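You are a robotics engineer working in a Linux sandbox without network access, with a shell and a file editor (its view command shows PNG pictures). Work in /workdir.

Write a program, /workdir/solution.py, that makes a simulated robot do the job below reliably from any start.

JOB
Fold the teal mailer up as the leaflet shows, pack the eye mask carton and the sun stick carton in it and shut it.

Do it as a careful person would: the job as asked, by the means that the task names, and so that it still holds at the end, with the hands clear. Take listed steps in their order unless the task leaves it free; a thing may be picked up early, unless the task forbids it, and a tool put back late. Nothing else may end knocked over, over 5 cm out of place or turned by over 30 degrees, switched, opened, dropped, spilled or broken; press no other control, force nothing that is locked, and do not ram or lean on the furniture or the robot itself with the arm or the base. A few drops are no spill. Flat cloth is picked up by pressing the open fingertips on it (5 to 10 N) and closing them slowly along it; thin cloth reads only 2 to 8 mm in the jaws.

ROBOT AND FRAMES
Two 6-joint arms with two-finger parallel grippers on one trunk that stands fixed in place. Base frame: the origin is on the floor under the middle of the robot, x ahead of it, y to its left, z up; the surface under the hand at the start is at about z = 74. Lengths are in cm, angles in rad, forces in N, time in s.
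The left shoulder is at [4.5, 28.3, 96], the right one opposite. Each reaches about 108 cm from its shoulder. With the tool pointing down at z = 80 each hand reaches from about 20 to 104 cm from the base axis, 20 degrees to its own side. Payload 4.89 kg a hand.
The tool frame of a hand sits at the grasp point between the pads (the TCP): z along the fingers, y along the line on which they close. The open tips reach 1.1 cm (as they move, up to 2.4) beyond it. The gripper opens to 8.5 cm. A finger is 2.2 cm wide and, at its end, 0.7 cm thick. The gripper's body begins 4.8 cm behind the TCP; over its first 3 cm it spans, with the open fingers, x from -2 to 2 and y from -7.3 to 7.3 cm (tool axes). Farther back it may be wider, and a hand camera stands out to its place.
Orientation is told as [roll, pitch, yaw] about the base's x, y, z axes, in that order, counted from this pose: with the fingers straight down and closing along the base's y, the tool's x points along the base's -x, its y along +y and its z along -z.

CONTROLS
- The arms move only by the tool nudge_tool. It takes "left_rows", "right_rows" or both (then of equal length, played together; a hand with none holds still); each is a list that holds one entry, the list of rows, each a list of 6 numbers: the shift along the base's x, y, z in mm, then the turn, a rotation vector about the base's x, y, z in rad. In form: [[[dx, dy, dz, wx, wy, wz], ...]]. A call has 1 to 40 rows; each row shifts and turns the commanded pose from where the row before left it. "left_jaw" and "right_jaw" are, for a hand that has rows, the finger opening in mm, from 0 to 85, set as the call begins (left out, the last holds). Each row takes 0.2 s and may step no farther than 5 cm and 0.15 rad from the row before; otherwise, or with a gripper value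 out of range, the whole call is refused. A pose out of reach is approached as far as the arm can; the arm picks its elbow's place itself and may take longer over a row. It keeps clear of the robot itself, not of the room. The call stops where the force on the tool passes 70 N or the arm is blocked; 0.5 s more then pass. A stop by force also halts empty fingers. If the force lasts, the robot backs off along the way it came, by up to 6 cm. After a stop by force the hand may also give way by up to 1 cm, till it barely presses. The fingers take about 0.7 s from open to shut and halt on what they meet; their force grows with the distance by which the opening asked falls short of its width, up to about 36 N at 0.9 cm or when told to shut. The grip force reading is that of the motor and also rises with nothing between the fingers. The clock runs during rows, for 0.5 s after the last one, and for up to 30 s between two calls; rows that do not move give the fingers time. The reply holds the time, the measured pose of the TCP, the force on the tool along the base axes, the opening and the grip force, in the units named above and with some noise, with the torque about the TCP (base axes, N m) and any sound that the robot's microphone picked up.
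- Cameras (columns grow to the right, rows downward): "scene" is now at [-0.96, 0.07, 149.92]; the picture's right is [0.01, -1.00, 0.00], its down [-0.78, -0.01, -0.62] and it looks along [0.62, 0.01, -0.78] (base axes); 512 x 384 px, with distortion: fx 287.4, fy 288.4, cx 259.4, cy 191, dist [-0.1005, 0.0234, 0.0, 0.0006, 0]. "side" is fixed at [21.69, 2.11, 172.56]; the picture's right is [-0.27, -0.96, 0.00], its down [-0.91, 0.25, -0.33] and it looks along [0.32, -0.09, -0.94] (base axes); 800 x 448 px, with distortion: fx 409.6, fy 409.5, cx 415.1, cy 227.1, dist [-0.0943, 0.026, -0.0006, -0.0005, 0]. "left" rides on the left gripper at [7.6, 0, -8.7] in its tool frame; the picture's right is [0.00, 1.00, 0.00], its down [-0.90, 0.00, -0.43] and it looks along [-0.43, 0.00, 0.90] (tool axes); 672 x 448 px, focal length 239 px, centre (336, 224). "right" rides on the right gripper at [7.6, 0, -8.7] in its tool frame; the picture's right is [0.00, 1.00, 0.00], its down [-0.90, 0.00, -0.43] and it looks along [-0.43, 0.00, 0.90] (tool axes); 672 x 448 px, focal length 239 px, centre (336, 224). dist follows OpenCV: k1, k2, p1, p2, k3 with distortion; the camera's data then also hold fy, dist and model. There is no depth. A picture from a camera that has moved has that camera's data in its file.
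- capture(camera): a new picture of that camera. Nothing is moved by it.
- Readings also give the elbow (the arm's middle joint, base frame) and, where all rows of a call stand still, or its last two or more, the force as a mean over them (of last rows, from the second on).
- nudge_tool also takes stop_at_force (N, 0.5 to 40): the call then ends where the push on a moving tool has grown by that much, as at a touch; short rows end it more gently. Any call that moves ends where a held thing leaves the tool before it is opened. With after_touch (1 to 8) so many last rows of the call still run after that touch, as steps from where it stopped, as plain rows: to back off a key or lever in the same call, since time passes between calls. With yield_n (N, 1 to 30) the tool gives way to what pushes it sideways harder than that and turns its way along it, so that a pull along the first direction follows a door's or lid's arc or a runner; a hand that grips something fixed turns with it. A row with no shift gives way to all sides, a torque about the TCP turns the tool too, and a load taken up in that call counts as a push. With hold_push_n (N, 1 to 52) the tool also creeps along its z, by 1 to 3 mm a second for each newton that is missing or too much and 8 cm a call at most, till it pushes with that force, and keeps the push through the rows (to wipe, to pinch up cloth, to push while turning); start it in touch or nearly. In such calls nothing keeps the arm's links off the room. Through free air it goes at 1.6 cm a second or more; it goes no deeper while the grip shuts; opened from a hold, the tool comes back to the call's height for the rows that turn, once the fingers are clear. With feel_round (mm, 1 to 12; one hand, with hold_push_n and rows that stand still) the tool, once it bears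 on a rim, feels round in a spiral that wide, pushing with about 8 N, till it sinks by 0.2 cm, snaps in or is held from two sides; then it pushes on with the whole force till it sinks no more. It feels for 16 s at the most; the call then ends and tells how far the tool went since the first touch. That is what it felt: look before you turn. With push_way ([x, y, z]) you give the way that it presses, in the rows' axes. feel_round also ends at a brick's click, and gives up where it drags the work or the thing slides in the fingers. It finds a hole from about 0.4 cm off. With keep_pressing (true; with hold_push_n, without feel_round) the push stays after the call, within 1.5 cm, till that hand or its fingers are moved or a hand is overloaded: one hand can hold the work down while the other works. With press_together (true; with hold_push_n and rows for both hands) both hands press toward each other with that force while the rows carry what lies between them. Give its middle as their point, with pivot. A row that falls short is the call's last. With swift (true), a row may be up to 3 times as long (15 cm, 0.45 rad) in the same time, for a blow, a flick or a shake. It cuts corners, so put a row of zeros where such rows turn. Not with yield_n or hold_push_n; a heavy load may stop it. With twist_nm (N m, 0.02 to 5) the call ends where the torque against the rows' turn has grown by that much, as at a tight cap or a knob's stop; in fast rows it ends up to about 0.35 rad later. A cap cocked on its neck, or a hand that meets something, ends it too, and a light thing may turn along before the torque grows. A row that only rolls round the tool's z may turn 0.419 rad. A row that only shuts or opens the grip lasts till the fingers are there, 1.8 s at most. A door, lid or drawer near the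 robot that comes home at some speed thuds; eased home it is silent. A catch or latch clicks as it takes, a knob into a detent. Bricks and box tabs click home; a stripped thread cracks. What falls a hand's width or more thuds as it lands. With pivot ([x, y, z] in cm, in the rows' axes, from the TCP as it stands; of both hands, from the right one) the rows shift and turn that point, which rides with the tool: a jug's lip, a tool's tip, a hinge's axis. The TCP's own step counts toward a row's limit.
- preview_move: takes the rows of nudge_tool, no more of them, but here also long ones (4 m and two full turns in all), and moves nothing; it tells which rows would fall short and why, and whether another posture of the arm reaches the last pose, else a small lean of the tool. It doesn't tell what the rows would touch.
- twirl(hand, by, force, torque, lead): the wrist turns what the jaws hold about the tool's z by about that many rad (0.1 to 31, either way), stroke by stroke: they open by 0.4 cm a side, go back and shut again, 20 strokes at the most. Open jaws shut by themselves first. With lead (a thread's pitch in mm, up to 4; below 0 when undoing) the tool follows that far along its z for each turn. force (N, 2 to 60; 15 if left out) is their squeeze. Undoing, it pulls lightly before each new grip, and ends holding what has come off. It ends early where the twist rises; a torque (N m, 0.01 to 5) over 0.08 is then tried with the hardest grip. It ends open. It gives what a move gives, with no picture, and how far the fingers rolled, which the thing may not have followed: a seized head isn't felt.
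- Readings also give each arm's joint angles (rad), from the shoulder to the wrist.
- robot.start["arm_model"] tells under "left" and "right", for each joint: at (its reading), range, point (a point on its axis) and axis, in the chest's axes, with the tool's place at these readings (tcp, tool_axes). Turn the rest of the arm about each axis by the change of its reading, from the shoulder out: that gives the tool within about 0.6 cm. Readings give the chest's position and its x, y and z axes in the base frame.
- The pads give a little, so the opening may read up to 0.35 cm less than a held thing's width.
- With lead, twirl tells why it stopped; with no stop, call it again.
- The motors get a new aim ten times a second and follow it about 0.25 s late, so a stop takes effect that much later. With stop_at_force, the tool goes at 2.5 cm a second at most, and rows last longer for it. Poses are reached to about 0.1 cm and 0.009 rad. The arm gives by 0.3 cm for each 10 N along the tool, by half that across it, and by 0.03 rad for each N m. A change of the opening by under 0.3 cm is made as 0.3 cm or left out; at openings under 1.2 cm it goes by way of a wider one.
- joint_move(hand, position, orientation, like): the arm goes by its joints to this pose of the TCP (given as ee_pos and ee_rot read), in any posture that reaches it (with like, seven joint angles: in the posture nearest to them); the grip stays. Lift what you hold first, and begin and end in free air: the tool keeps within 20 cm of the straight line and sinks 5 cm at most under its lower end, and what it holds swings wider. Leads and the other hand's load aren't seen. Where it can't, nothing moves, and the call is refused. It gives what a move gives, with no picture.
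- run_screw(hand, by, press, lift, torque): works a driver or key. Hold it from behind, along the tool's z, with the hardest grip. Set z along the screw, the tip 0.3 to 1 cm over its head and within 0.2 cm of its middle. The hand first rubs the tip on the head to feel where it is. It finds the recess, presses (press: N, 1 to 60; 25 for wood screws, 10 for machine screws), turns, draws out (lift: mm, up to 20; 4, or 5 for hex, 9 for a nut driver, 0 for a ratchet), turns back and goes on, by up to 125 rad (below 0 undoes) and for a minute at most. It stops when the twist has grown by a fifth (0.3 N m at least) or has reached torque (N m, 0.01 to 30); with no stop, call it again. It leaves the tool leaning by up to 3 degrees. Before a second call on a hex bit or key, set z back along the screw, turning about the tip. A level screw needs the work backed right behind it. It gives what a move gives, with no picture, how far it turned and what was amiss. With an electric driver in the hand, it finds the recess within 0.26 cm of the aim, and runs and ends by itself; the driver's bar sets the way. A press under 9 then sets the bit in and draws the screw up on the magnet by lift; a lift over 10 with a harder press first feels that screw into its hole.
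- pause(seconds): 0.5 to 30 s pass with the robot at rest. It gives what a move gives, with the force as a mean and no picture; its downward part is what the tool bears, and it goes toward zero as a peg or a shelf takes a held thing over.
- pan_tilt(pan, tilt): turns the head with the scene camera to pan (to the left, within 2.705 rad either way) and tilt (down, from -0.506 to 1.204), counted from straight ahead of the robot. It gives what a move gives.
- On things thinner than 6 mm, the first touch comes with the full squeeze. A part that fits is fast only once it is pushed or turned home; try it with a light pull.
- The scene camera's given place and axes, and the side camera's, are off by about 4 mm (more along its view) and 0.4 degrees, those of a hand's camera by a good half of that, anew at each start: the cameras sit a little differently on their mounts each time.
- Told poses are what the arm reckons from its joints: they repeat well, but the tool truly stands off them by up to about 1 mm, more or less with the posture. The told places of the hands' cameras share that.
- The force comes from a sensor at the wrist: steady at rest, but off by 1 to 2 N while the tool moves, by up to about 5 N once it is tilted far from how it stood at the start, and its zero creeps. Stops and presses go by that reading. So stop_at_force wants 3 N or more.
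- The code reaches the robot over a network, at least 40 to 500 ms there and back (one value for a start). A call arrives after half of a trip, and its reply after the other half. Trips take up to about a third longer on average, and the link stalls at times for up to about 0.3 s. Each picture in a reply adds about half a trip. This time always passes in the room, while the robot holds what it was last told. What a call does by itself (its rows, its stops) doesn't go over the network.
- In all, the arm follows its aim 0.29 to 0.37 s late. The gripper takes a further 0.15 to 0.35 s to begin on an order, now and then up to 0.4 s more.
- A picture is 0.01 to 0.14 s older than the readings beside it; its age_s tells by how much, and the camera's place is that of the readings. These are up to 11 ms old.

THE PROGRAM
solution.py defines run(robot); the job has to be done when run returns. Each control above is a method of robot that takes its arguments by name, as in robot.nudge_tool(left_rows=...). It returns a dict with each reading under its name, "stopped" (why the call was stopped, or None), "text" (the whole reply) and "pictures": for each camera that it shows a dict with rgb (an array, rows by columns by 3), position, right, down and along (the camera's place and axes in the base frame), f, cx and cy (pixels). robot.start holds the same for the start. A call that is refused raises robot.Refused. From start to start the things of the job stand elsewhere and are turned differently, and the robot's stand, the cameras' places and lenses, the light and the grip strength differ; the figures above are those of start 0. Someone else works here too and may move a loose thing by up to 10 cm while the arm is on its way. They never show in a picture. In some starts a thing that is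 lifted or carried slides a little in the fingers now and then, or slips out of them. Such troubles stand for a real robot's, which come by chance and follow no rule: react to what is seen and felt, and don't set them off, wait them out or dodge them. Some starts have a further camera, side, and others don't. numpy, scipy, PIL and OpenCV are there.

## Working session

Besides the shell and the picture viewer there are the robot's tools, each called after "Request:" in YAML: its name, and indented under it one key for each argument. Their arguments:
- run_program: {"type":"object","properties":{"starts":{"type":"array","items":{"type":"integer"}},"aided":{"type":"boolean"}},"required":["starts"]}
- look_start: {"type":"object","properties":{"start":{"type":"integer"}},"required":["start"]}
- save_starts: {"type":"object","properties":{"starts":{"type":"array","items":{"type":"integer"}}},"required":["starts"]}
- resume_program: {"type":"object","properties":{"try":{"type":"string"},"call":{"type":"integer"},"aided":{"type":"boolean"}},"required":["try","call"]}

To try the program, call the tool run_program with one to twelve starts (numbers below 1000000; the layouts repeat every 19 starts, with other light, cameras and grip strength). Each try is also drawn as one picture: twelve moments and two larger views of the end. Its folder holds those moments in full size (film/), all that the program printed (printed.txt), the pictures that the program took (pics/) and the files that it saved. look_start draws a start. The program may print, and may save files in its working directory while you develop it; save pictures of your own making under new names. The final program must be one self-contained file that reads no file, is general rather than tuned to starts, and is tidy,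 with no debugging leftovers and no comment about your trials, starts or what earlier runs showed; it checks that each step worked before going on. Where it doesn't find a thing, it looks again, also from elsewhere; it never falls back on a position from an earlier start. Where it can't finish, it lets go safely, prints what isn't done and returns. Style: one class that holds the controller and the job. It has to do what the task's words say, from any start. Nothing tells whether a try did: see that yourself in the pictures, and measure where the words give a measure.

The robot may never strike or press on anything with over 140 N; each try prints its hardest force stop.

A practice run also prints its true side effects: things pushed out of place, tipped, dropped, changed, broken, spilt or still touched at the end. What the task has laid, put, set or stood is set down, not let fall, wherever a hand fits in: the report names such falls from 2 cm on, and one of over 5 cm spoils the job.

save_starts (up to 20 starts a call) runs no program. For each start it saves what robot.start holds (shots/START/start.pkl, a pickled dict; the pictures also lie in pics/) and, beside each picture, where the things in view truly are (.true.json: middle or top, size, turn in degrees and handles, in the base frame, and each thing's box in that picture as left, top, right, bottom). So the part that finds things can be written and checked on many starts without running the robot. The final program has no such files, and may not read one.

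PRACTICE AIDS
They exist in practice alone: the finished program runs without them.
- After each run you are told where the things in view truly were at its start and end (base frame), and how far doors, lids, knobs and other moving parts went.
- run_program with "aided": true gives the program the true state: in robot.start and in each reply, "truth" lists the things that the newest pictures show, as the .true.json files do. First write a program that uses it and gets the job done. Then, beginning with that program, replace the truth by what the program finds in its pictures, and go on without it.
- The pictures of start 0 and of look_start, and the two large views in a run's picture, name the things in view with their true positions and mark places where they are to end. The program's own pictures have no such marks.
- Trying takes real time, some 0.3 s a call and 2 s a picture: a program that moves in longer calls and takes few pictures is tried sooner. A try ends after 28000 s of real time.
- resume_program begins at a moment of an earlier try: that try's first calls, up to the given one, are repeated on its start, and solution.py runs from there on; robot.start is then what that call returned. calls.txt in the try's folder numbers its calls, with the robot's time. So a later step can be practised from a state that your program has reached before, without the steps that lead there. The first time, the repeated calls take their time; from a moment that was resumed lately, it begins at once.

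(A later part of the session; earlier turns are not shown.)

Request:
run_program:
  starts: [102,103,104,105,106,107,108,109,110,111,112,113]
  aided: false

```text
start 102: the program ran to its end; ended at 607 s after 241 calls; force stops 0; side effects: none; picture: runs/048_start102/film.png
truly, at the start (base frame, cm): teal mailer middle [69.6, -5.8, 74.1], turned -110.0 degrees; eye mask carton middle [68.9, 29.2, 74.9], turned 60.0 degrees; teal mailer inside top [70.0, -5.9, 74.3], turned -110.0 degrees; sun stick carton middle [57.0, -31.0, 74.9], turned -38.0 degrees; pink rugby ball middle [82.5, 37.0, 79.6], turned 93.0 degrees; teal mailer left inner wall middle [76.0, 11.9, 74.1], turned to -0.0 degrees (shut 90.0, open 0.0); teal mailer left wall top middle [74.9, 8.9, 74.1], turned to -0.0 degrees (shut 90.0, open 0.0); teal mailer left front ear middle [66.2, 7.3, 74.1], turned to -0.0 degrees (shut 90.0, open 0.0); teal mailer left outer wall middle [73.8, 5.8, 74.1], turned to -0.0 degrees (shut 90.0, open 0.0); teal mailer right inner wall middle [63.2, -23.4, 74.1], turned to -0.0 degrees (shut 90.0, open 0.0); teal mailer right wall top middle [64.3, -20.4, 74.1], turned to -0.0 degrees (shut 90.0, open 0.0); teal mailer right outer wall middle [65.5, -17.3, 74.1], turned to -0.0 degrees (shut 90.0, open 0.0); teal mailer right front ear middle [58.6, -13.6, 74.1], turned to -0.0 degrees (shut 90.0, open 0.0); teal mailer left back ear middle [80.7, 2.1, 74.1], turned to 0.0 degrees (shut 90.0, open 0.0); teal mailer right back ear middle [73.1, -18.8, 74.1], turned to 0.0 degrees (shut 90.0, open 0.0); teal mailer left lid wing middle [87.8, -1.3, 74.1], turned to 0.0 degrees (shut 90.0, open 0.0)
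truly, at the end (base frame, cm): teal mailer middle [58.2, -0.1, 74.1], turned -89.0 degrees; eye mask carton middle [58.2, 0.1, 75.2], turned 91.0 degrees; teal mailer inside top [58.6, -0.1, 74.3], turned -89.0 degrees; sun stick carton middle [58.1, 0.4, 77.0], turned 91.0 degrees; teal mailer left wall top middle [58.1, 8.9, 80.1], turned to 88.8 degrees (shut 90.0, open 0.0); teal mailer right wall top middle [58.3, -9.1, 80.1], turned to 88.0 degrees (shut 90.0, open 0.0); teal mailer left lid wing middle [58.2, 7.8, 77.7], turned to 97.1 degrees (shut 90.0, open 0.0); teal mailer left outer wall middle [58.1, 9.3, 77.1], turned to 89.5 degrees (shut 90.0, open 0.0); teal mailer left back ear middle [60.8, 8.9, 76.9], turned to 89.4 degrees (shut 90.0, open 0.0); teal mailer left inner wall middle [58.1, 8.5, 77.2], turned to 90.5 degrees (shut 90.0, open 0.0); teal mailer right back ear middle [61.0, -9.1, 76.9], turned to 89.4 degrees (shut 90.0, open 0.0); teal mailer right lid wing middle [58.4, -8.1, 77.7], turned to 94.2 degrees (shut 90.0, open 0.0); teal mailer right outer wall middle [58.3, -9.5, 77.1], turned to 89.5 degrees (shut 90.0, open 0.0); teal mailer left front ear middle [55.3, 8.9, 77.0], turned to 89.4 degrees (shut 90.0, open 0.0); teal mailer right inner wall middle [58.3, -8.7, 77.2], turned to 91.3 degrees (shut 90.0, open 0.0); teal mailer lid middle [58.2, -0.1, 79.8], turned to 91.5 degrees (shut 90.0, open 0.0)
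truly, parts that move: teal mailer left inner wall turns from 90 (shut) to 0 (open) degrees: -0 at the start, -0 to 110.3 on the way, 90.5 at the end; teal mailer left wall top turns from 90 (shut) to 0 (open) degrees: -0 at the start, -0.7 to 99 on the way, 88.8 at the end; teal mailer left front ear turns from 90 (shut) to 0 (open) degrees: -0 at the start, -7.3 to 148.1 on the way, 89.4 at the end; teal mailer left outer wall turns from 90 (shut) to 0 (open) degrees: -0 at the start, -0 to 90.2 on the way, 89.5 at the end; teal mailer right inner wall turns from 90 (shut) to 0 (open) degrees: -0 at the start, -0 to 100.2 on the way, 91.3 at the end; teal mailer right wall top turns from 90 (shut) to 0 (open) degrees: -0 at the start, -0 to 97.5 on the way, 88 at the end; teal mailer right outer wall turns from 90 (shut) to 0 (open) degrees: -0 at the start, -0 to 90.3 on the way, 89.5 at the end; teal mailer right front ear turns from 90 (shut) to 0 (open) degrees: -0 at the start, -7.3 to 149.3 on the way, 89.4 at the end
The mailer is folded, packed and shut.

start 103: the program ran to its end; ended at 604 s after 274 calls; force stops 0; side effects: none; picture: runs/048_start103/film.png
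truly, at the start (base frame, cm): teal mailer middle [63.5, -6.2, 74.1], turned 164.0 degrees; eye mask carton middle [52.2, 21.9, 74.9], turned -156.0 degrees; teal mailer inside top [63.4, -6.6, 74.3], turned 164.0 degrees; sun stick carton middle [75.3, -36.8, 74.9], turned -71.0 degrees; teal mailer tuck flap middle [57.1, -28.2, 74.1], turned to -0.0 degrees (shut 90.0, open 0.0); teal mailer lid middle [59.2, -21.1, 74.1], turned to -0.0 degrees (shut 90.0, open 0.0); teal mailer right lid wing middle [49.2, -18.2, 74.1], turned to 0.0 degrees (shut 90.0, open 0.0); teal mailer left lid wing middle [69.1, -24.0, 74.1], turned to 0.0 degrees (shut 90.0, open 0.0); teal mailer back wall middle [61.3, -13.8, 74.1], turned to -0.0 degrees (shut 90.0, open 0.0); teal mailer right back ear middle [50.7, -10.5, 74.1], turned to 0.0 degrees (shut 90.0, open 0.0); teal mailer right front ear middle [55.0, 4.3, 74.1], turned to -0.0 degrees (shut 90.0, open 0.0); teal mailer left back ear middle [72.0, -16.7, 74.1], turned to 0.0 degrees (shut 90.0, open 0.0); teal mailer front wall middle [65.7, 1.3, 74.1], turned to 0.0 degrees (shut 90.0, open 0.0); teal mailer right outer wall middle [51.7, -2.8, 74.1], turned to -0.0 degrees (shut 90.0, open 0.0); pink rugby ball middle [77.5, 37.0, 79.6], turned 93.0 degrees; teal mailer right wall top middle [48.5, -1.9, 74.1], turned to -0.0 degrees (shut 90.0, open 0.0)
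truly, at the end (base frame, cm): teal mailer middle [53.0, 0.1, 74.1], turned -92.0 degrees; eye mask carton middle [52.6, -0.1, 75.2], turned 87.0 degrees; teal mailer inside top [53.4, 0.1, 74.3], turned -92.0 degrees; sun stick carton middle [52.8, 0.3, 77.0], turned -92.0 degrees; teal mailer left wall top middle [53.3, 9.1, 80.0], turned to 91.4 degrees (shut 90.0, open 0.0); teal mailer right wall top middle [52.8, -8.9, 80.1], turned to 87.0 degrees (shut 90.0, open 0.0); teal mailer left lid wing middle [53.4, 8.0, 77.7], turned to 97.8 degrees (shut 90.0, open 0.0); teal mailer left outer wall middle [53.3, 9.5, 77.1], turned to 89.5 degrees (shut 90.0, open 0.0); teal mailer left back ear middle [56.0, 9.0, 76.9], turned to 89.4 degrees (shut 90.0, open 0.0); teal mailer left inner wall middle [53.3, 8.8, 77.2], turned to 87.9 degrees (shut 90.0, open 0.0); teal mailer right back ear middle [55.5, -9.0, 76.9], turned to 89.4 degrees (shut 90.0, open 0.0); teal mailer left front ear middle [50.5, 9.2, 77.0], turned to 89.4 degrees (shut 90.0, open 0.0); teal mailer right lid wing middle [52.9, -7.8, 77.7], turned to 96.4 degrees (shut 90.0, open 0.0); teal mailer right outer wall middle [52.8, -9.2, 77.1], turned to 89.5 degrees (shut 90.0, open 0.0); teal mailer right inner wall middle [52.8, -8.5, 77.2], turned to 92.3 degrees (shut 90.0, open 0.0); teal mailer lid middle [53.1, 0.1, 79.8], turned to 91.5 degrees (shut 90.0, open 0.0)
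truly, parts that move: teal mailer tuck flap turns from 90 (shut) to 0 (open) degrees: -0 at the start, -0 to 103.5 on the way, 88 at the end; teal mailer lid turns from 90 (shut) to 0 (open) degrees: -0 at the start, -35.9 to 91.5 on the way, 91.5 at the end; teal mailer right lid wing turns from 90 (shut) to 0 (open) degrees: 0 at the start, 0 to 163.6 on the way, 96.4 at the end; teal mailer left lid wing turns from 90 (shut) to 0 (open) degrees: 0 at the start, 0 to 165.1 on the way, 97.8 at the end; teal mailer back wall turns from 90 (shut) to 0 (open) degrees: -0 at the start, -1.3 to 140.6 on the way, 91.3 at the end; teal mailer right back ear turns from 90 (shut) to 0 (open) degrees: 0 at the start, -9.2 to 147.2 on the way, 89.4 at the end; teal mailer right front ear turns from 90 (shut) to 0 (open) degrees: -0 at the start, -7.4 to 150.7 on the way, 89.4 at the end; teal mailer left back ear turns from 90 (shut) to 0 (open) degrees: 0 at the start, -9.2 to 146.9 on the way, 89.4 at the end
The mailer is folded, packed and shut.

start 104: the program ran to its end; ended at 528 s after 241 calls; force stops 0; side effects: none; picture: runs/048_start104/film.png
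truly, at the start (base frame, cm): teal mailer middle [72.7, -9.8, 74.1], turned -108.0 degrees; eye mask carton middle [73.1, 42.1, 74.9], turned 43.0 degrees; teal mailer inside top [73.1, -9.9, 74.3], turned -108.0 degrees; sun stick carton middle [81.5, -34.3, 74.9], turned 25.0 degrees; teal mailer left front ear middle [68.7, 3.2, 74.1], turned to -0.0 degrees (shut 90.0, open 0.0); teal mailer left inner wall middle [78.4, 8.1, 74.1], turned to -0.0 degrees (shut 90.0, open 0.0); teal mailer left wall top middle [77.4, 5.0, 74.1], turned to -0.0 degrees (shut 90.0, open 0.0); teal mailer left outer wall middle [76.4, 1.9, 74.1], turned to -0.0 degrees (shut 90.0, open 0.0); teal mailer front wall middle [65.2, -7.4, 74.1], turned to 0.0 degrees (shut 90.0, open 0.0); teal mailer right inner wall middle [66.9, -27.7, 74.1], turned to -0.0 degrees (shut 90.0, open 0.0); teal mailer right wall top middle [67.9, -24.6, 74.1], turned to -0.0 degrees (shut 90.0, open 0.0); teal mailer right front ear middle [61.9, -18.0, 74.1], turned to -0.0 degrees (shut 90.0, open 0.0); teal mailer right outer wall middle [68.9, -21.5, 74.1], turned to -0.0 degrees (shut 90.0, open 0.0); teal mailer left back ear middle [83.4, -1.6, 74.1], turned to 0.0 degrees (shut 90.0, open 0.0); teal mailer right back ear middle [76.6, -22.7, 74.1], turned to 0.0 degrees (shut 90.0, open 0.0); pink rugby ball middle [92.7, 37.2, 79.6], turned 93.0 degrees
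truly, at the end (base frame, cm): teal mailer middle [64.2, -0.3, 74.1], turned -94.0 degrees; eye mask carton middle [63.8, -0.1, 75.2], turned 87.0 degrees; teal mailer inside top [64.6, -0.3, 74.3], turned -94.0 degrees; sun stick carton middle [64.1, -1.1, 77.0], turned 87.0 degrees; teal mailer left wall top middle [64.8, 8.7, 80.0], turned to 94.9 degrees (shut 90.0, open 0.0); teal mailer right wall top middle [63.7, -9.3, 80.1], turned to 88.2 degrees (shut 90.0, open 0.0); teal mailer left lid wing middle [64.9, 7.6, 77.7], turned to 97.3 degrees (shut 90.0, open 0.0); teal mailer left outer wall middle [64.8, 9.1, 77.1], turned to 89.6 degrees (shut 90.0, open 0.0); teal mailer left back ear middle [67.5, 8.5, 76.9], turned to 89.4 degrees (shut 90.0, open 0.0); teal mailer left inner wall middle [64.8, 8.3, 77.1], turned to 84.4 degrees (shut 90.0, open 0.0); teal mailer left front ear middle [62.0, 8.9, 77.0], turned to 89.4 degrees (shut 90.0, open 0.0); teal mailer right back ear middle [66.4, -9.4, 76.9], turned to 89.4 degrees (shut 90.0, open 0.0); teal mailer right lid wing middle [63.9, -8.2, 77.7], turned to 96.6 degrees (shut 90.0, open 0.0); teal mailer right outer wall middle [63.7, -9.6, 77.1], turned to 89.5 degrees (shut 90.0, open 0.0); teal mailer right inner wall middle [63.7, -8.9, 77.2], turned to 91.1 degrees (shut 90.0, open 0.0); teal mailer lid middle [64.3, -0.3, 79.8], turned to 91.5 degrees (shut 90.0, open 0.0)
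truly, parts that move: teal mailer left front ear turns from 90 (shut) to 0 (open) degrees: -0 at the start, -6.6 to 149.7 on the way, 89.4 at the end; teal mailer left inner wall turns from 90 (shut) to 0 (open) degrees: -0 at the start, -0.2 to 109.9 on the way, 84.4 at the end; teal mailer left wall top turns from 90 (shut) to 0 (open) degrees: -0 at the start, -0.8 to 98.9 on the way, 94.9 at the end; teal mailer left outer wall turns from 90 (shut) to 0 (open) degrees: -0 at the start, -0.1 to 90.4 on the way, 89.6 at the end; teal mailer front wall turns from 90 (shut) to 0 (open) degrees: 0 at the start, 0 to 138 on the way, 89.1 at the end; teal mailer right inner wall turns from 90 (shut) to 0 (open) degrees: -0 at the start, -0 to 99.7 on the way, 91.1 at the end; teal mailer right wall top turns from 90 (shut) to 0 (open) degrees: -0 at the start, -0 to 98.8 on the way, 88.2 at the end; teal mailer right front ear turns from 90 (shut) to 0 (open) degrees: -0 at the start, -6.6 to 147.7 on the way, 89.4 at the end
The mailer is folded, packed and shut.

start 105: the program ran to its end; ended at 532 s after 251 calls; force stops 0; side effects: none; picture: runs/048_start105/film.png
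truly, at the start (base frame, cm): teal mailer middle [61.4, 7.7, 74.1], turned -122.0 degrees; eye mask carton middle [55.8, 42.4, 74.9], turned -90.0 degrees; teal mailer inside top [61.7, 7.5, 74.3], turned -122.0 degrees; sun stick carton middle [61.1, -20.5, 74.9], turned 124.0 degrees; teal mailer left front ear middle [60.9, 21.3, 74.1], turned to -0.0 degrees (shut 90.0, open 0.0); pink rugby ball middle [77.5, 42.0, 79.6], turned 93.0 degrees; teal mailer left inner wall middle [71.5, 23.6, 74.1], turned to -0.0 degrees (shut 90.0, open 0.0); teal mailer left wall top middle [69.8, 20.9, 74.1], turned to -0.0 degrees (shut 90.0, open 0.0); teal mailer left outer wall middle [68.0, 18.1, 74.1], turned to -0.0 degrees (shut 90.0, open 0.0); teal mailer front wall middle [54.8, 11.9, 74.1], turned to 0.0 degrees (shut 90.0, open 0.0); teal mailer right inner wall middle [51.3, -8.1, 74.1], turned to -0.0 degrees (shut 90.0, open 0.0); teal mailer right wall top middle [53.0, -5.4, 74.1], turned to -0.0 degrees (shut 90.0, open 0.0); teal mailer right outer wall middle [54.8, -2.6, 74.1], turned to -0.0 degrees (shut 90.0, open 0.0); teal mailer right back ear middle [61.9, -5.8, 74.1], turned to 0.0 degrees (shut 90.0, open 0.0); teal mailer left back ear middle [73.9, 13.0, 74.1], turned to 0.0 degrees (shut 90.0, open 0.0); teal mailer right lid wing middle [69.0, -9.3, 74.1], turned to 0.0 degrees (shut 90.0, open 0.0)
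truly, at the end (base frame, cm): teal mailer middle [52.9, -0.1, 74.1], turned -91.0 degrees; eye mask carton middle [52.7, 0.2, 75.2], turned -91.0 degrees; teal mailer inside top [53.3, -0.1, 74.3], turned -91.0 degrees; sun stick carton middle [52.8, -0.1, 77.0], turned 89.0 degrees; teal mailer left wall top middle [53.0, 8.9, 80.0], turned to 93.0 degrees (shut 90.0, open 0.0); teal mailer right wall top middle [52.8, -9.1, 80.1], turned to 87.8 degrees (shut 90.0, open 0.0); teal mailer left lid wing middle [53.1, 7.8, 77.7], turned to 97.9 degrees (shut 90.0, open 0.0); teal mailer left outer wall middle [53.0, 9.2, 77.1], turned to 89.5 degrees (shut 90.0, open 0.0); teal mailer left back ear middle [55.7, 8.9, 76.9], turned to 89.4 degrees (shut 90.0, open 0.0); teal mailer left inner wall middle [53.0, 8.5, 77.1], turned to 86.3 degrees (shut 90.0, open 0.0); teal mailer right back ear middle [55.5, -9.2, 76.9], turned to 89.4 degrees (shut 90.0, open 0.0); teal mailer right lid wing middle [52.9, -8.1, 77.7], turned to 96.3 degrees (shut 90.0, open 0.0); teal mailer left front ear middle [50.2, 8.9, 77.0], turned to 89.4 degrees (shut 90.0, open 0.0); teal mailer right outer wall middle [52.8, -9.5, 77.1], turned to 89.5 degrees (shut 90.0, open 0.0); teal mailer right inner wall middle [52.8, -8.8, 77.2], turned to 91.5 degrees (shut 90.0, open 0.0); teal mailer lid middle [52.9, -0.1, 79.8], turned to 91.5 degrees (shut 90.0, open 0.0)
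truly, parts that move: teal mailer left front ear turns from 90 (shut) to 0 (open) degrees: -0 at the start, -8.5 to 148.6 on the way, 89.4 at the end; teal mailer left inner wall turns from 90 (shut) to 0 (open) degrees: -0 at the start, -0.3 to 106.1 on the way, 86.3 at the end; teal mailer left wall top turns from 90 (shut) to 0 (open) degrees: -0 at the start, -0.8 to 98.9 on the way, 93 at the end; teal mailer left outer wall turns from 90 (shut) to 0 (open) degrees: -0 at the start, -0 to 90.4 on the way, 89.5 at the end; teal mailer front wall turns from 90 (shut) to 0 (open) degrees: 0 at the start, 0 to 138.9 on the way, 89.1 at the end; teal mailer right inner wall turns from 90 (shut) to 0 (open) degrees: -0 at the start, -0 to 106.6 on the way, 91.5 at the end; teal mailer right wall top turns from 90 (shut) to 0 (open) degrees: -0 at the start, -0 to 98.9 on the way, 87.8 at the end; teal mailer right outer wall turns from 90 (shut) to 0 (open) degrees: -0 at the start, -0 to 90.4 on the way, 89.5 at the end
The mailer is folded, packed and shut.

start 106: the program ran to its end; ended at 546 s after 265 calls; force stops 0; side effects: none; picture: runs/048_start106/film.png
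truly, at the start (base frame, cm): teal mailer middle [56.4, -11.7, 74.1], turned -60.0 degrees; eye mask carton middle [51.0, 23.1, 74.9], turned -39.0 degrees; teal mailer inside top [56.7, -11.5, 74.3], turned -60.0 degrees; sun stick carton middle [48.5, -44.9, 74.9], turned 70.0 degrees; pink rugby ball middle [72.5, 27.0, 79.6], turned 93.0 degrees; teal mailer left lid wing middle [64.7, 5.0, 74.1], turned to 0.0 degrees (shut 90.0, open 0.0); teal mailer right inner wall middle [65.7, -28.0, 74.1], turned to -0.0 degrees (shut 90.0, open 0.0); teal mailer right front ear middle [55.2, -25.2, 74.1], turned to -0.0 degrees (shut 90.0, open 0.0); teal mailer right wall top middle [64.1, -25.2, 74.1], turned to -0.0 degrees (shut 90.0, open 0.0); teal mailer right outer wall middle [62.5, -22.4, 74.1], turned to -0.0 degrees (shut 90.0, open 0.0); teal mailer tuck flap middle [76.2, -0.3, 74.1], turned to -0.0 degrees (shut 90.0, open 0.0); teal mailer left back ear middle [57.6, 1.8, 74.1], turned to 0.0 degrees (shut 90.0, open 0.0); leaflet middle [91.5, -0.1, 87.3], turned -92.0 degrees; teal mailer lid middle [69.9, -4.0, 74.1], turned to -0.0 degrees (shut 90.0, open 0.0); teal mailer right back ear middle [68.6, -17.5, 74.1], turned to 0.0 degrees (shut 90.0, open 0.0); teal mailer front wall middle [49.6, -15.6, 74.1], turned to 0.0 degrees (shut 90.0, open 0.0)
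truly, at the end (base frame, cm): teal mailer middle [47.8, -0.2, 74.1], turned -90.0 degrees; eye mask carton middle [47.9, 0.3, 75.2], turned -89.0 degrees; teal mailer inside top [48.2, -0.2, 74.3], turned -90.0 degrees; sun stick carton middle [47.9, -0.2, 77.0], turned 90.0 degrees; teal mailer left wall top middle [47.9, 8.8, 80.0], turned to 94.8 degrees (shut 90.0, open 0.0); teal mailer right wall top middle [47.8, -9.2, 80.1], turned to 85.0 degrees (shut 90.0, open 0.0); teal mailer left lid wing middle [48.0, 7.7, 77.7], turned to 97.0 degrees (shut 90.0, open 0.0); teal mailer left outer wall middle [47.9, 9.1, 77.1], turned to 89.6 degrees (shut 90.0, open 0.0); teal mailer left back ear middle [50.6, 8.8, 76.9], turned to 89.4 degrees (shut 90.0, open 0.0); teal mailer left inner wall middle [47.9, 8.4, 77.1], turned to 84.5 degrees (shut 90.0, open 0.0); teal mailer right back ear middle [50.5, -9.2, 76.9], turned to 89.4 degrees (shut 90.0, open 0.0); teal mailer right lid wing middle [47.9, -8.2, 77.7], turned to 96.6 degrees (shut 90.0, open 0.0); teal mailer left front ear middle [45.1, 8.8, 77.0], turned to 89.4 degrees (shut 90.0, open 0.0); teal mailer right outer wall middle [47.8, -9.6, 77.1], turned to 89.5 degrees (shut 90.0, open 0.0); teal mailer right inner wall middle [47.8, -8.9, 77.2], turned to 94.3 degrees (shut 90.0, open 0.0); teal mailer lid middle [47.9, -0.2, 79.8], turned to 91.5 degrees (shut 90.0, open 0.0)
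truly, parts that move: teal mailer left lid wing turns from 90 (shut) to 0 (open) degrees: 0 at the start, 0 to 164 on the way, 97 at the end; teal mailer right inner wall turns from 90 (shut) to 0 (open) degrees: -0 at the start, -0 to 108.8 on the way, 94.3 at the end; teal mailer right front ear turns from 90 (shut) to 0 (open) degrees: -0 at the start, -8.3 to 147.6 on the way, 89.4 at the end; teal mailer right wall top turns from 90 (shut) to 0 (open) degrees: -0 at the start, -0 to 93.5 on the way, 85 at the end; teal mailer right outer wall turns from 90 (shut) to 0 (open) degrees: -0 at the start, -0 to 90.4 on the way, 89.5 at the end; teal mailer tuck flap turns from 90 (shut) to 0 (open) degrees: -0 at the start, -0 to 103.7 on the way, 88.1 at the end; teal mailer left back ear turns from 90 (shut) to 0 (open) degrees: 0 at the start, -7.8 to 148.9 on the way, 89.4 at the end; teal mailer lid turns from 90 (shut) to 0 (open) degrees: -0 at the start, -35.9 to 91.5 on the way, 91.5 at the end
The mailer is folded, packed and shut.

start 107: the program ran to its end; ended at 566 s after 261 calls; force stops 0; side effects: none; picture: runs/048_start107/film.png
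truly, at the start (base frame, cm): teal mailer middle [71.8, -4.5, 74.1], turned 169.0 degrees; eye mask carton middle [63.0, 34.2, 74.9], turned 137.0 degrees; teal mailer inside top [71.7, -4.9, 74.3], turned 169.0 degrees; sun stick carton middle [81.1, -37.5, 74.9], turned -47.0 degrees; teal mailer right front ear middle [62.3, 5.1, 74.1], turned to -0.0 degrees (shut 90.0, open 0.0); teal mailer front wall middle [73.3, 3.2, 74.1], turned to 0.0 degrees (shut 90.0, open 0.0); teal mailer right wall top middle [56.5, -1.6, 74.1], turned to -0.0 degrees (shut 90.0, open 0.0); teal mailer right outer wall middle [59.7, -2.2, 74.1], turned to -0.0 degrees (shut 90.0, open 0.0); teal mailer right inner wall middle [53.4, -1.0, 74.1], turned to -0.0 degrees (shut 90.0, open 0.0); teal mailer tuck flap middle [67.6, -27.0, 74.1], turned to -0.0 degrees (shut 90.0, open 0.0); teal mailer lid middle [68.9, -19.8, 74.1], turned to -0.0 degrees (shut 90.0, open 0.0); teal mailer right back ear middle [59.5, -10.0, 74.1], turned to 0.0 degrees (shut 90.0, open 0.0); teal mailer left lid wing middle [79.1, -21.7, 74.1], turned to 0.0 degrees (shut 90.0, open 0.0); teal mailer left front ear middle [84.2, 1.0, 74.1], turned to -0.0 degrees (shut 90.0, open 0.0); teal mailer right lid wing middle [58.8, -17.9, 74.1], turned to 0.0 degrees (shut 90.0, open 0.0); pink rugby ball middle [87.5, 37.0, 79.6], turned 93.0 degrees
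truly, at the end (base frame, cm): teal mailer middle [61.9, -0.2, 74.1], turned -90.0 degrees; eye mask carton middle [61.7, -0.2, 75.2], turned 90.0 degrees; teal mailer inside top [62.3, -0.2, 74.3], turned -90.0 degrees; sun stick carton middle [61.7, -0.3, 77.0], turned 90.0 degrees; teal mailer left wall top middle [61.9, 8.8, 80.1], turned to 90.2 degrees (shut 90.0, open 0.0); teal mailer right wall top middle [62.0, -9.2, 80.1], turned to 87.1 degrees (shut 90.0, open 0.0); teal mailer left lid wing middle [62.1, 7.7, 77.7], turned to 97.1 degrees (shut 90.0, open 0.0); teal mailer left outer wall middle [61.9, 9.1, 77.1], turned to 89.5 degrees (shut 90.0, open 0.0); teal mailer left back ear middle [64.6, 8.8, 76.9], turned to 89.4 degrees (shut 90.0, open 0.0); teal mailer left inner wall middle [61.9, 8.4, 77.2], turned to 89.1 degrees (shut 90.0, open 0.0); teal mailer right back ear middle [64.7, -9.2, 76.9], turned to 89.4 degrees (shut 90.0, open 0.0); teal mailer right lid wing middle [62.1, -8.2, 77.7], turned to 96.4 degrees (shut 90.0, open 0.0); teal mailer left front ear middle [59.1, 8.8, 77.0], turned to 89.4 degrees (shut 90.0, open 0.0); teal mailer right outer wall middle [62.0, -9.6, 77.1], turned to 89.5 degrees (shut 90.0, open 0.0); teal mailer right inner wall middle [62.0, -8.9, 77.2], turned to 92.2 degrees (shut 90.0, open 0.0); teal mailer lid middle [62.0, -0.2, 79.8], turned to 91.5 degrees (shut 90.0, open 0.0)
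truly, parts that move: teal mailer right front ear turns from 90 (shut) to 0 (open) degrees: -0 at the start, -6.5 to 148.9 on the way, 89.4 at the end; teal mailer front wall turns from 90 (shut) to 0 (open) degrees: 0 at the start, 0 to 137.9 on the way, 89.1 at the end; teal mailer right wall top turns from 90 (shut) to 0 (open) degrees: -0 at the start, -0 to 98.7 on the way, 87.1 at the end; teal mailer right outer wall turns from 90 (shut) to 0 (open) degrees: -0 at the start, -0 to 90.3 on the way, 89.5 at the end; teal mailer right inner wall turns from 90 (shut) to 0 (open) degrees: -0 at the start, -0 to 109.4 on the way, 92.2 at the end; teal mailer tuck flap turns from 90 (shut) to 0 (open) degrees: -0 at the start, -0 to 103.7 on the way, 88 at the end; teal mailer lid turns from 90 (shut) to 0 (open) degrees: -0 at the start, -35.2 to 91.5 on the way, 91.5 at the end; teal mailer right back ear turns from 90 (shut) to 0 (open) degrees: 0 at the start, -8.3 to 147.5 on the way, 89.4 at the end
The mailer is folded, packed and shut.

start 108: the program ran to its end; ended at 575 s after 251 calls; force stops 0; side effects: none; picture: runs/048_start108/film.png
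truly, at the start (base frame, cm): teal mailer middle [51.2, -19.4, 74.1], turned -92.0 degrees; eye mask carton middle [49.0, 17.3, 74.9], turned -15.0 degrees; teal mailer inside top [51.6, -19.4, 74.3], turned -92.0 degrees; sun stick carton middle [57.0, -57.5, 74.9], turned -48.0 degrees; teal mailer right inner wall middle [50.7, -38.2, 74.1], turned to -0.0 degrees (shut 90.0, open 0.0); teal mailer right wall top middle [50.8, -35.0, 74.1], turned to -0.0 degrees (shut 90.0, open 0.0); teal mailer right outer wall middle [50.9, -31.7, 74.1], turned to -0.0 degrees (shut 90.0, open 0.0); teal mailer left wall top middle [51.6, -3.9, 74.1], turned to -0.0 degrees (shut 90.0, open 0.0); teal mailer left inner wall middle [51.7, -0.7, 74.1], turned to -0.0 degrees (shut 90.0, open 0.0); teal mailer left outer wall middle [51.5, -7.1, 74.1], turned to -0.0 degrees (shut 90.0, open 0.0); teal mailer left back ear middle [59.2, -8.5, 74.1], turned to 0.0 degrees (shut 90.0, open 0.0); teal mailer right back ear middle [58.6, -30.8, 74.1], turned to 0.0 degrees (shut 90.0, open 0.0); teal mailer right front ear middle [43.2, -30.3, 74.1], turned to -0.0 degrees (shut 90.0, open 0.0); teal mailer left lid wing middle [67.0, -9.5, 74.1], turned to 0.0 degrees (shut 90.0, open 0.0); teal mailer left front ear middle [43.8, -8.1, 74.1], turned to -0.0 degrees (shut 90.0, open 0.0); teal mailer right lid wing middle [66.5, -30.2, 74.1], turned to 0.0 degrees (shut 90.0, open 0.0)
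truly, at the end (base frame, cm): teal mailer middle [47.7, 0.0, 74.1], turned -92.0 degrees; eye mask carton middle [47.3, -1.0, 75.2], turned -92.0 degrees; teal mailer inside top [48.1, -0.1, 74.3], turned -92.0 degrees; sun stick carton middle [47.6, -0.1, 77.0], turned -92.0 degrees; teal mailer left wall top middle [48.1, 9.0, 80.0], turned to 93.2 degrees (shut 90.0, open 0.0); teal mailer right wall top middle [47.4, -9.1, 80.1], turned to 89.0 degrees (shut 90.0, open 0.0); teal mailer left lid wing middle [48.2, 7.9, 77.7], turned to 96.8 degrees (shut 90.0, open 0.0); teal mailer left outer wall middle [48.1, 9.3, 77.1], turned to 89.5 degrees (shut 90.0, open 0.0); teal mailer left back ear middle [50.8, 8.9, 76.9], turned to 89.4 degrees (shut 90.0, open 0.0); teal mailer left inner wall middle [48.0, 8.6, 77.1], turned to 86.1 degrees (shut 90.0, open 0.0); teal mailer right back ear middle [50.1, -9.1, 76.9], turned to 89.4 degrees (shut 90.0, open 0.0); teal mailer left front ear middle [45.2, 9.1, 77.0], turned to 89.4 degrees (shut 90.0, open 0.0); teal mailer right lid wing middle [47.5, -8.0, 77.7], turned to 96.5 degrees (shut 90.0, open 0.0); teal mailer right outer wall middle [47.3, -9.4, 77.1], turned to 89.5 degrees (shut 90.0, open 0.0); teal mailer right inner wall middle [47.4, -8.7, 77.2], turned to 90.3 degrees (shut 90.0, open 0.0); teal mailer lid middle [47.7, 0.0, 79.8], turned to 91.5 degrees (shut 90.0, open 0.0)
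truly, parts that move: teal mailer right inner wall turns from 90 (shut) to 0 (open) degrees: -0 at the start, -0 to 108.9 on the way, 90.3 at the end; teal mailer right wall top turns from 90 (shut) to 0 (open) degrees: -0 at the start, -0 to 98.8 on the way, 89 at the end; teal mailer right outer wall turns from 90 (shut) to 0 (open) degrees: -0 at the start, -0 to 90.4 on the way, 89.5 at the end; teal mailer left wall top turns from 90 (shut) to 0 (open) degrees: -0 at the start, -0.9 to 99 on the way, 93.2 at the end; teal mailer left inner wall turns from 90 (shut) to 0 (open) degrees: -0 at the start, -0.2 to 109.3 on the way, 86.1 at the end; teal mailer left outer wall turns from 90 (shut) to 0 (open) degrees: -0 at the start, -0.1 to 90.4 on the way, 89.5 at the end; teal mailer left back ear turns from 90 (shut) to 0 (open) degrees: 0 at the start, -6.7 to 147.4 on the way, 89.4 at the end; teal mailer right back ear turns from 90 (shut) to 0 (open) degrees: 0 at the start, -6.7 to 146.1 on the way, 89.4 at the end
The mailer is folded, packed and shut.

start 109: the program ran to its end; ended at 540 s after 250 calls; force stops 1, the hardest at 91 N; side effects: none; picture: runs/048_start109/film.png
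truly, at the start (base frame, cm): teal mailer middle [59.4, 0.8, 74.1], turned -94.0 degrees; eye mask carton middle [55.9, 38.1, 74.9], turned 100.0 degrees; teal mailer inside top [59.8, 0.7, 74.3], turned -94.0 degrees; sun stick carton middle [51.2, -26.7, 74.9], turned -87.0 degrees; pink rugby ball middle [77.5, 42.0, 79.6], turned 93.0 degrees; teal mailer right inner wall middle [57.9, -18.0, 74.1], turned to -0.0 degrees (shut 90.0, open 0.0); teal mailer left inner wall middle [60.8, 19.5, 74.1], turned to -0.0 degrees (shut 90.0, open 0.0); teal mailer right wall top middle [58.2, -14.8, 74.1], turned to -0.0 degrees (shut 90.0, open 0.0); teal mailer left wall top middle [60.5, 16.3, 74.1], turned to -0.0 degrees (shut 90.0, open 0.0); teal mailer right outer wall middle [58.4, -11.5, 74.1], turned to -0.0 degrees (shut 90.0, open 0.0); teal mailer right front ear middle [50.8, -9.7, 74.1], turned to -0.0 degrees (shut 90.0, open 0.0); teal mailer right back ear middle [66.2, -10.9, 74.1], turned to 0.0 degrees (shut 90.0, open 0.0); teal mailer left outer wall middle [60.3, 13.0, 74.1], turned to -0.0 degrees (shut 90.0, open 0.0); teal mailer left front ear middle [52.5, 12.4, 74.1], turned to -0.0 degrees (shut 90.0, open 0.0); teal mailer left back ear middle [67.9, 11.3, 74.1], turned to 0.0 degrees (shut 90.0, open 0.0); teal mailer right lid wing middle [74.1, -10.7, 74.1], turned to 0.0 degrees (shut 90.0, open 0.0)
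truly, at the end (base frame, cm): teal mailer middle [53.2, 0.2, 74.1], turned -91.0 degrees; eye mask carton middle [53.2, 0.2, 75.2], turned 88.0 degrees; teal mailer inside top [53.6, 0.2, 74.3], turned -91.0 degrees; sun stick carton middle [53.2, 0.2, 77.0], turned -91.0 degrees; teal mailer left wall top middle [53.5, 9.2, 80.0], turned to 93.9 degrees (shut 90.0, open 0.0); teal mailer right wall top middle [53.0, -8.8, 80.1], turned to 86.5 degrees (shut 90.0, open 0.0); teal mailer left lid wing middle [53.6, 8.1, 77.7], turned to 97.5 degrees (shut 90.0, open 0.0); teal mailer left outer wall middle [53.5, 9.5, 77.1], turned to 89.5 degrees (shut 90.0, open 0.0); teal mailer left back ear middle [56.2, 9.1, 76.9], turned to 89.4 degrees (shut 90.0, open 0.0); teal mailer left inner wall middle [53.5, 8.8, 77.1], turned to 85.4 degrees (shut 90.0, open 0.0); teal mailer right back ear middle [55.7, -8.9, 76.9], turned to 89.4 degrees (shut 90.0, open 0.0); teal mailer right lid wing middle [53.2, -7.7, 77.7], turned to 99.0 degrees (shut 90.0, open 0.0); teal mailer left front ear middle [50.7, 9.3, 77.0], turned to 89.4 degrees (shut 90.0, open 0.0); teal mailer right outer wall middle [53.0, -9.2, 77.1], turned to 89.5 degrees (shut 90.0, open 0.0); teal mailer right inner wall middle [53.0, -8.5, 77.2], turned to 92.7 degrees (shut 90.0, open 0.0); teal mailer lid middle [53.3, 0.2, 79.8], turned to 91.5 degrees (shut 90.0, open 0.0)
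truly, parts that move: teal mailer right inner wall turns from 90 (shut) to 0 (open) degrees: -0 at the start, -0 to 108 on the way, 92.7 at the end; teal mailer left inner wall turns from 90 (shut) to 0 (open) degrees: -0 at the start, -0.3 to 108.2 on the way, 85.4 at the end; teal mailer right wall top turns from 90 (shut) to 0 (open) degrees: -0 at the start, -0 to 98.3 on the way, 86.5 at the end; teal mailer left wall top turns from 90 (shut) to 0 (open) degrees: -0 at the start, -0.9 to 99 on the way, 93.9 at the end; teal mailer right outer wall turns from 90 (shut) to 0 (open) degrees: -0 at the start, -0 to 90.4 on the way, 89.5 at the end; teal mailer right front ear turns from 90 (shut) to 0 (open) degrees: -0 at the start, -8.2 to 149.2 on the way, 89.4 at the end; teal mailer right back ear turns from 90 (shut) to 0 (open) degrees: 0 at the start, -6.7 to 146.3 on the way, 89.4 at the end; teal mailer left outer wall turns from 90 (shut) to 0 (open) degrees: -0 at the start, -0 to 90.4 on the way, 89.5 at the end
Looking again, as the robot stopped in row 22 (right hand): the force on the tool passed its limit at 91 N (the readings are from after the stop); the commanded pose is now the measured one.
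The mailer is folded, packed and shut.

start 110: the program ran to its end; ended at 650 s after 254 calls; force stops 0; side effects: none; picture: runs/048_start110/film.png
truly, at the start (base frame, cm): teal mailer middle [69.0, -10.8, 74.1], turned -95.0 degrees; eye mask carton middle [69.5, 27.0, 74.9], turned -154.0 degrees; teal mailer inside top [69.4, -10.8, 74.3], turned -95.0 degrees; sun stick carton middle [75.8, -37.8, 74.9], turned -8.0 degrees; teal mailer right inner wall middle [67.2, -29.5, 74.1], turned to -0.0 degrees (shut 90.0, open 0.0); teal mailer right wall top middle [67.5, -26.3, 74.1], turned to -0.0 degrees (shut 90.0, open 0.0); teal mailer left inner wall middle [70.7, 7.9, 74.1], turned to -0.0 degrees (shut 90.0, open 0.0); teal mailer left wall top middle [70.4, 4.8, 74.1], turned to -0.0 degrees (shut 90.0, open 0.0); teal mailer right outer wall middle [67.8, -23.0, 74.1], turned to -0.0 degrees (shut 90.0, open 0.0); teal mailer left front ear middle [62.3, 1.0, 74.1], turned to -0.0 degrees (shut 90.0, open 0.0); teal mailer left outer wall middle [70.1, 1.5, 74.1], turned to -0.0 degrees (shut 90.0, open 0.0); teal mailer right back ear middle [75.6, -22.5, 74.1], turned to 0.0 degrees (shut 90.0, open 0.0); teal mailer right front ear middle [60.3, -21.1, 74.1], turned to -0.0 degrees (shut 90.0, open 0.0); teal mailer left back ear middle [77.7, -0.4, 74.1], turned to 0.0 degrees (shut 90.0, open 0.0); teal mailer right lid wing middle [83.5, -22.5, 74.1], turned to 0.0 degrees (shut 90.0, open 0.0); pink rugby ball middle [87.5, 27.0, 79.6], turned 93.0 degrees
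truly, at the end (base frame, cm): teal mailer middle [61.9, 0.0, 74.1], turned -91.0 degrees; eye mask carton middle [61.8, 0.2, 75.2], turned 89.0 degrees; teal mailer inside top [62.3, 0.0, 74.3], turned -91.0 degrees; sun stick carton middle [61.9, -0.1, 77.0], turned 89.0 degrees; teal mailer left wall top middle [62.1, 9.0, 80.0], turned to 92.9 degrees (shut 90.0, open 0.0); teal mailer right wall top middle [61.8, -9.0, 80.1], turned to 89.0 degrees (shut 90.0, open 0.0); teal mailer left lid wing middle [62.2, 7.9, 77.7], turned to 97.5 degrees (shut 90.0, open 0.0); teal mailer left outer wall middle [62.1, 9.3, 77.1], turned to 89.5 degrees (shut 90.0, open 0.0); teal mailer left back ear middle [64.8, 8.9, 76.9], turned to 89.4 degrees (shut 90.0, open 0.0); teal mailer left inner wall middle [62.1, 8.6, 77.1], turned to 86.4 degrees (shut 90.0, open 0.0); teal mailer right back ear middle [64.5, -9.1, 76.9], turned to 89.4 degrees (shut 90.0, open 0.0); teal mailer right lid wing middle [61.9, -8.0, 77.7], turned to 96.4 degrees (shut 90.0, open 0.0); teal mailer left front ear middle [59.3, 9.1, 77.0], turned to 89.4 degrees (shut 90.0, open 0.0); teal mailer right outer wall middle [61.8, -9.4, 77.1], turned to 89.5 degrees (shut 90.0, open 0.0); teal mailer right inner wall middle [61.8, -8.6, 77.2], turned to 90.3 degrees (shut 90.0, open 0.0); teal mailer lid middle [62.0, 0.0, 79.8], turned to 91.5 degrees (shut 90.0, open 0.0)
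truly, parts that move: teal mailer right inner wall turns from 90 (shut) to 0 (open) degrees: -0 at the start, -0 to 104.4 on the way, 90.3 at the end; teal mailer right wall top turns from 90 (shut) to 0 (open) degrees: -0 at the start, -0 to 98.6 on the way, 89 at the end; teal mailer left inner wall turns from 90 (shut) to 0 (open) degrees: -0 at the start, -0.3 to 107.2 on the way, 86.4 at the end; teal mailer left wall top turns from 90 (shut) to 0 (open) degrees: -0 at the start, -0.8 to 98.9 on the way, 92.9 at the end; teal mailer right outer wall turns from 90 (shut) to 0 (open) degrees: -0 at the start, -0 to 90.4 on the way, 89.5 at the end; teal mailer left front ear turns from 90 (shut) to 0 (open) degrees: -0 at the start, -6.3 to 147.5 on the way, 89.4 at the end; teal mailer left outer wall turns from 90 (shut) to 0 (open) degrees: -0 at the start, -0.1 to 90.1 on the way, 89.5 at the end; teal mailer right back ear turns from 90 (shut) to 0 (open) degrees: 0 at the start, -7.8 to 146.9 on the way, 89.4 at the end
The mailer is folded, packed and shut.

start 111: the program ran to its end; ended at 530 s after 253 calls; force stops 0; side effects: none; picture: runs/048_start111/film.png
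truly, at the start (base frame, cm): teal mailer middle [72.7, -27.8, 74.1], turned -26.0 degrees; eye mask carton middle [71.6, 14.6, 74.9], turned 73.0 degrees; teal mailer inside top [72.9, -27.4, 74.3], turned -26.0 degrees; sun stick carton middle [64.9, -45.6, 74.9], turned 39.0 degrees; teal mailer left front ear middle [59.3, -29.8, 74.1], turned to -0.0 degrees (shut 90.0, open 0.0); teal mailer front wall middle [69.3, -34.8, 74.1], turned to 0.0 degrees (shut 90.0, open 0.0); teal mailer left wall top middle [58.7, -20.9, 74.1], turned to -0.0 degrees (shut 90.0, open 0.0); teal mailer left inner wall middle [55.8, -19.5, 74.1], turned to -0.0 degrees (shut 90.0, open 0.0); teal mailer left outer wall middle [61.7, -22.4, 74.1], turned to -0.0 degrees (shut 90.0, open 0.0); teal mailer left lid wing middle [70.2, -9.3, 74.1], turned to 0.0 degrees (shut 90.0, open 0.0); teal mailer left back ear middle [66.1, -16.0, 74.1], turned to 0.0 degrees (shut 90.0, open 0.0); teal mailer right front ear middle [79.3, -39.6, 74.1], turned to -0.0 degrees (shut 90.0, open 0.0); teal mailer tuck flap middle [82.8, -7.3, 74.1], turned to -0.0 degrees (shut 90.0, open 0.0); teal mailer lid middle [79.5, -13.8, 74.1], turned to -0.0 degrees (shut 90.0, open 0.0); teal mailer back wall middle [76.2, -20.7, 74.1], turned to -0.0 degrees (shut 90.0, open 0.0); teal mailer right outer wall middle [83.8, -33.2, 74.1], turned to -0.0 degrees (shut 90.0, open 0.0)
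truly, at the end (base frame, cm): teal mailer middle [62.3, -0.1, 74.1], turned -90.0 degrees; eye mask carton middle [61.8, -0.4, 75.2], turned 90.0 degrees; teal mailer inside top [62.7, -0.1, 74.3], turned -90.0 degrees; sun stick carton middle [62.3, -0.2, 77.0], turned 90.0 degrees; teal mailer left wall top middle [62.3, 8.9, 80.0], turned to 93.4 degrees (shut 90.0, open 0.0); teal mailer right wall top middle [62.3, -9.1, 80.1], turned to 87.9 degrees (shut 90.0, open 0.0); teal mailer left lid wing middle [62.4, 7.8, 77.7], turned to 96.5 degrees (shut 90.0, open 0.0); teal mailer left outer wall middle [62.3, 9.2, 77.1], turned to 89.5 degrees (shut 90.0, open 0.0); teal mailer left back ear middle [65.0, 8.9, 76.9], turned to 89.4 degrees (shut 90.0, open 0.0); teal mailer left inner wall middle [62.3, 8.5, 77.1], turned to 85.9 degrees (shut 90.0, open 0.0); teal mailer right back ear middle [65.0, -9.1, 76.9], turned to 89.4 degrees (shut 90.0, open 0.0); teal mailer left front ear middle [59.5, 8.9, 77.0], turned to 89.4 degrees (shut 90.0, open 0.0); teal mailer right lid wing middle [62.4, -8.0, 77.7], turned to 98.0 degrees (shut 90.0, open 0.0); teal mailer right outer wall middle [62.3, -9.5, 77.1], turned to 89.5 degrees (shut 90.0, open 0.0); teal mailer right inner wall middle [62.3, -8.8, 77.2], turned to 91.4 degrees (shut 90.0, open 0.0); teal mailer lid middle [62.3, -0.1, 79.8], turned to 91.5 degrees (shut 90.0, open 0.0)
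truly, parts that move: teal mailer left front ear turns from 90 (shut) to 0 (open) degrees: -0 at the start, -6.7 to 149.6 on the way, 89.4 at the end; teal mailer front wall turns from 90 (shut) to 0 (open) degrees: 0 at the start, 0 to 138.1 on the way, 89.1 at the end; teal mailer left wall top turns from 90 (shut) to 0 (open) degrees: -0 at the start, -0.8 to 98.8 on the way, 93.4 at the end; teal mailer left inner wall turns from 90 (shut) to 0 (open) degrees: -0 at the start, -0.2 to 108.3 on the way, 85.9 at the end; teal mailer left outer wall turns from 90 (shut) to 0 (open) degrees: -0 at the start, -0.1 to 90.4 on the way, 89.5 at the end; teal mailer left lid wing turns from 90 (shut) to 0 (open) degrees: 0 at the start, 0 to 163.3 on the way, 96.5 at the end; teal mailer left back ear turns from 90 (shut) to 0 (open) degrees: 0 at the start, -6.7 to 147 on the way, 89.4 at the end; teal mailer right front ear turns from 90 (shut) to 0 (open) degrees: -0 at the start, -6.7 to 145.5 on the way, 89.4 at the end
The mailer is folded, packed and shut.

start 112: the program ran to its end; ended at 613 s after 251 calls; force stops 0; side effects: none; picture: runs/048_start112/film.png
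truly, at the start (base frame, cm): teal mailer middle [69.3, -3.1, 74.1], turned -104.0 degrees; eye mask carton middle [71.0, 24.7, 74.9], turned -160.0 degrees; teal mailer inside top [69.7, -3.2, 74.3], turned -104.0 degrees; sun stick carton middle [73.3, -31.8, 74.9], turned -47.0 degrees; teal mailer right inner wall middle [64.7, -21.3, 74.1], turned to -0.0 degrees (shut 90.0, open 0.0); teal mailer right wall top middle [65.5, -18.2, 74.1], turned to -0.0 degrees (shut 90.0, open 0.0); teal mailer right outer wall middle [66.3, -15.0, 74.1], turned to -0.0 degrees (shut 90.0, open 0.0); teal mailer right back ear middle [74.0, -15.7, 74.1], turned to 0.0 degrees (shut 90.0, open 0.0); teal mailer left front ear middle [64.6, 9.6, 74.1], turned to -0.0 degrees (shut 90.0, open 0.0); teal mailer right front ear middle [59.1, -11.9, 74.1], turned to -0.0 degrees (shut 90.0, open 0.0); teal mailer right lid wing middle [81.8, -16.9, 74.1], turned to 0.0 degrees (shut 90.0, open 0.0); teal mailer front wall middle [61.7, -1.1, 74.1], turned to 0.0 degrees (shut 90.0, open 0.0); teal mailer left outer wall middle [72.4, 8.9, 74.1], turned to -0.0 degrees (shut 90.0, open 0.0); teal mailer left wall top middle [73.2, 12.0, 74.1], turned to -0.0 degrees (shut 90.0, open 0.0); teal mailer left inner wall middle [74.0, 15.1, 74.1], turned to -0.0 degrees (shut 90.0, open 0.0); teal mailer left back ear middle [79.5, 5.8, 74.1], turned to 0.0 degrees (shut 90.0, open 0.0)
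truly, at the end (base frame, cm): teal mailer middle [61.6, -0.2, 74.1], turned -92.0 degrees; eye mask carton middle [61.1, -0.4, 75.2], turned 88.0 degrees; teal mailer inside top [62.0, -0.2, 74.3], turned -92.0 degrees; sun stick carton middle [61.6, -0.1, 77.0], turned -92.0 degrees; teal mailer left wall top middle [62.0, 8.8, 80.0], turned to 94.8 degrees (shut 90.0, open 0.0); teal mailer right wall top middle [61.2, -9.2, 80.1], turned to 86.4 degrees (shut 90.0, open 0.0); teal mailer left lid wing middle [62.1, 7.6, 77.7], turned to 99.1 degrees (shut 90.0, open 0.0); teal mailer left outer wall middle [62.0, 9.1, 77.1], turned to 89.6 degrees (shut 90.0, open 0.0); teal mailer left back ear middle [64.7, 8.7, 76.9], turned to 89.4 degrees (shut 90.0, open 0.0); teal mailer left inner wall middle [62.0, 8.4, 77.1], turned to 84.4 degrees (shut 90.0, open 0.0); teal mailer right back ear middle [63.9, -9.3, 76.9], turned to 89.4 degrees (shut 90.0, open 0.0); teal mailer left front ear middle [59.2, 8.9, 77.0], turned to 89.4 degrees (shut 90.0, open 0.0); teal mailer right lid wing middle [61.4, -8.1, 77.7], turned to 97.4 degrees (shut 90.0, open 0.0); teal mailer right outer wall middle [61.2, -9.6, 77.1], turned to 89.5 degrees (shut 90.0, open 0.0); teal mailer right inner wall middle [61.2, -8.9, 77.2], turned to 92.9 degrees (shut 90.0, open 0.0); teal mailer lid middle [61.6, -0.2, 79.8], turned to 91.5 degrees (shut 90.0, open 0.0)
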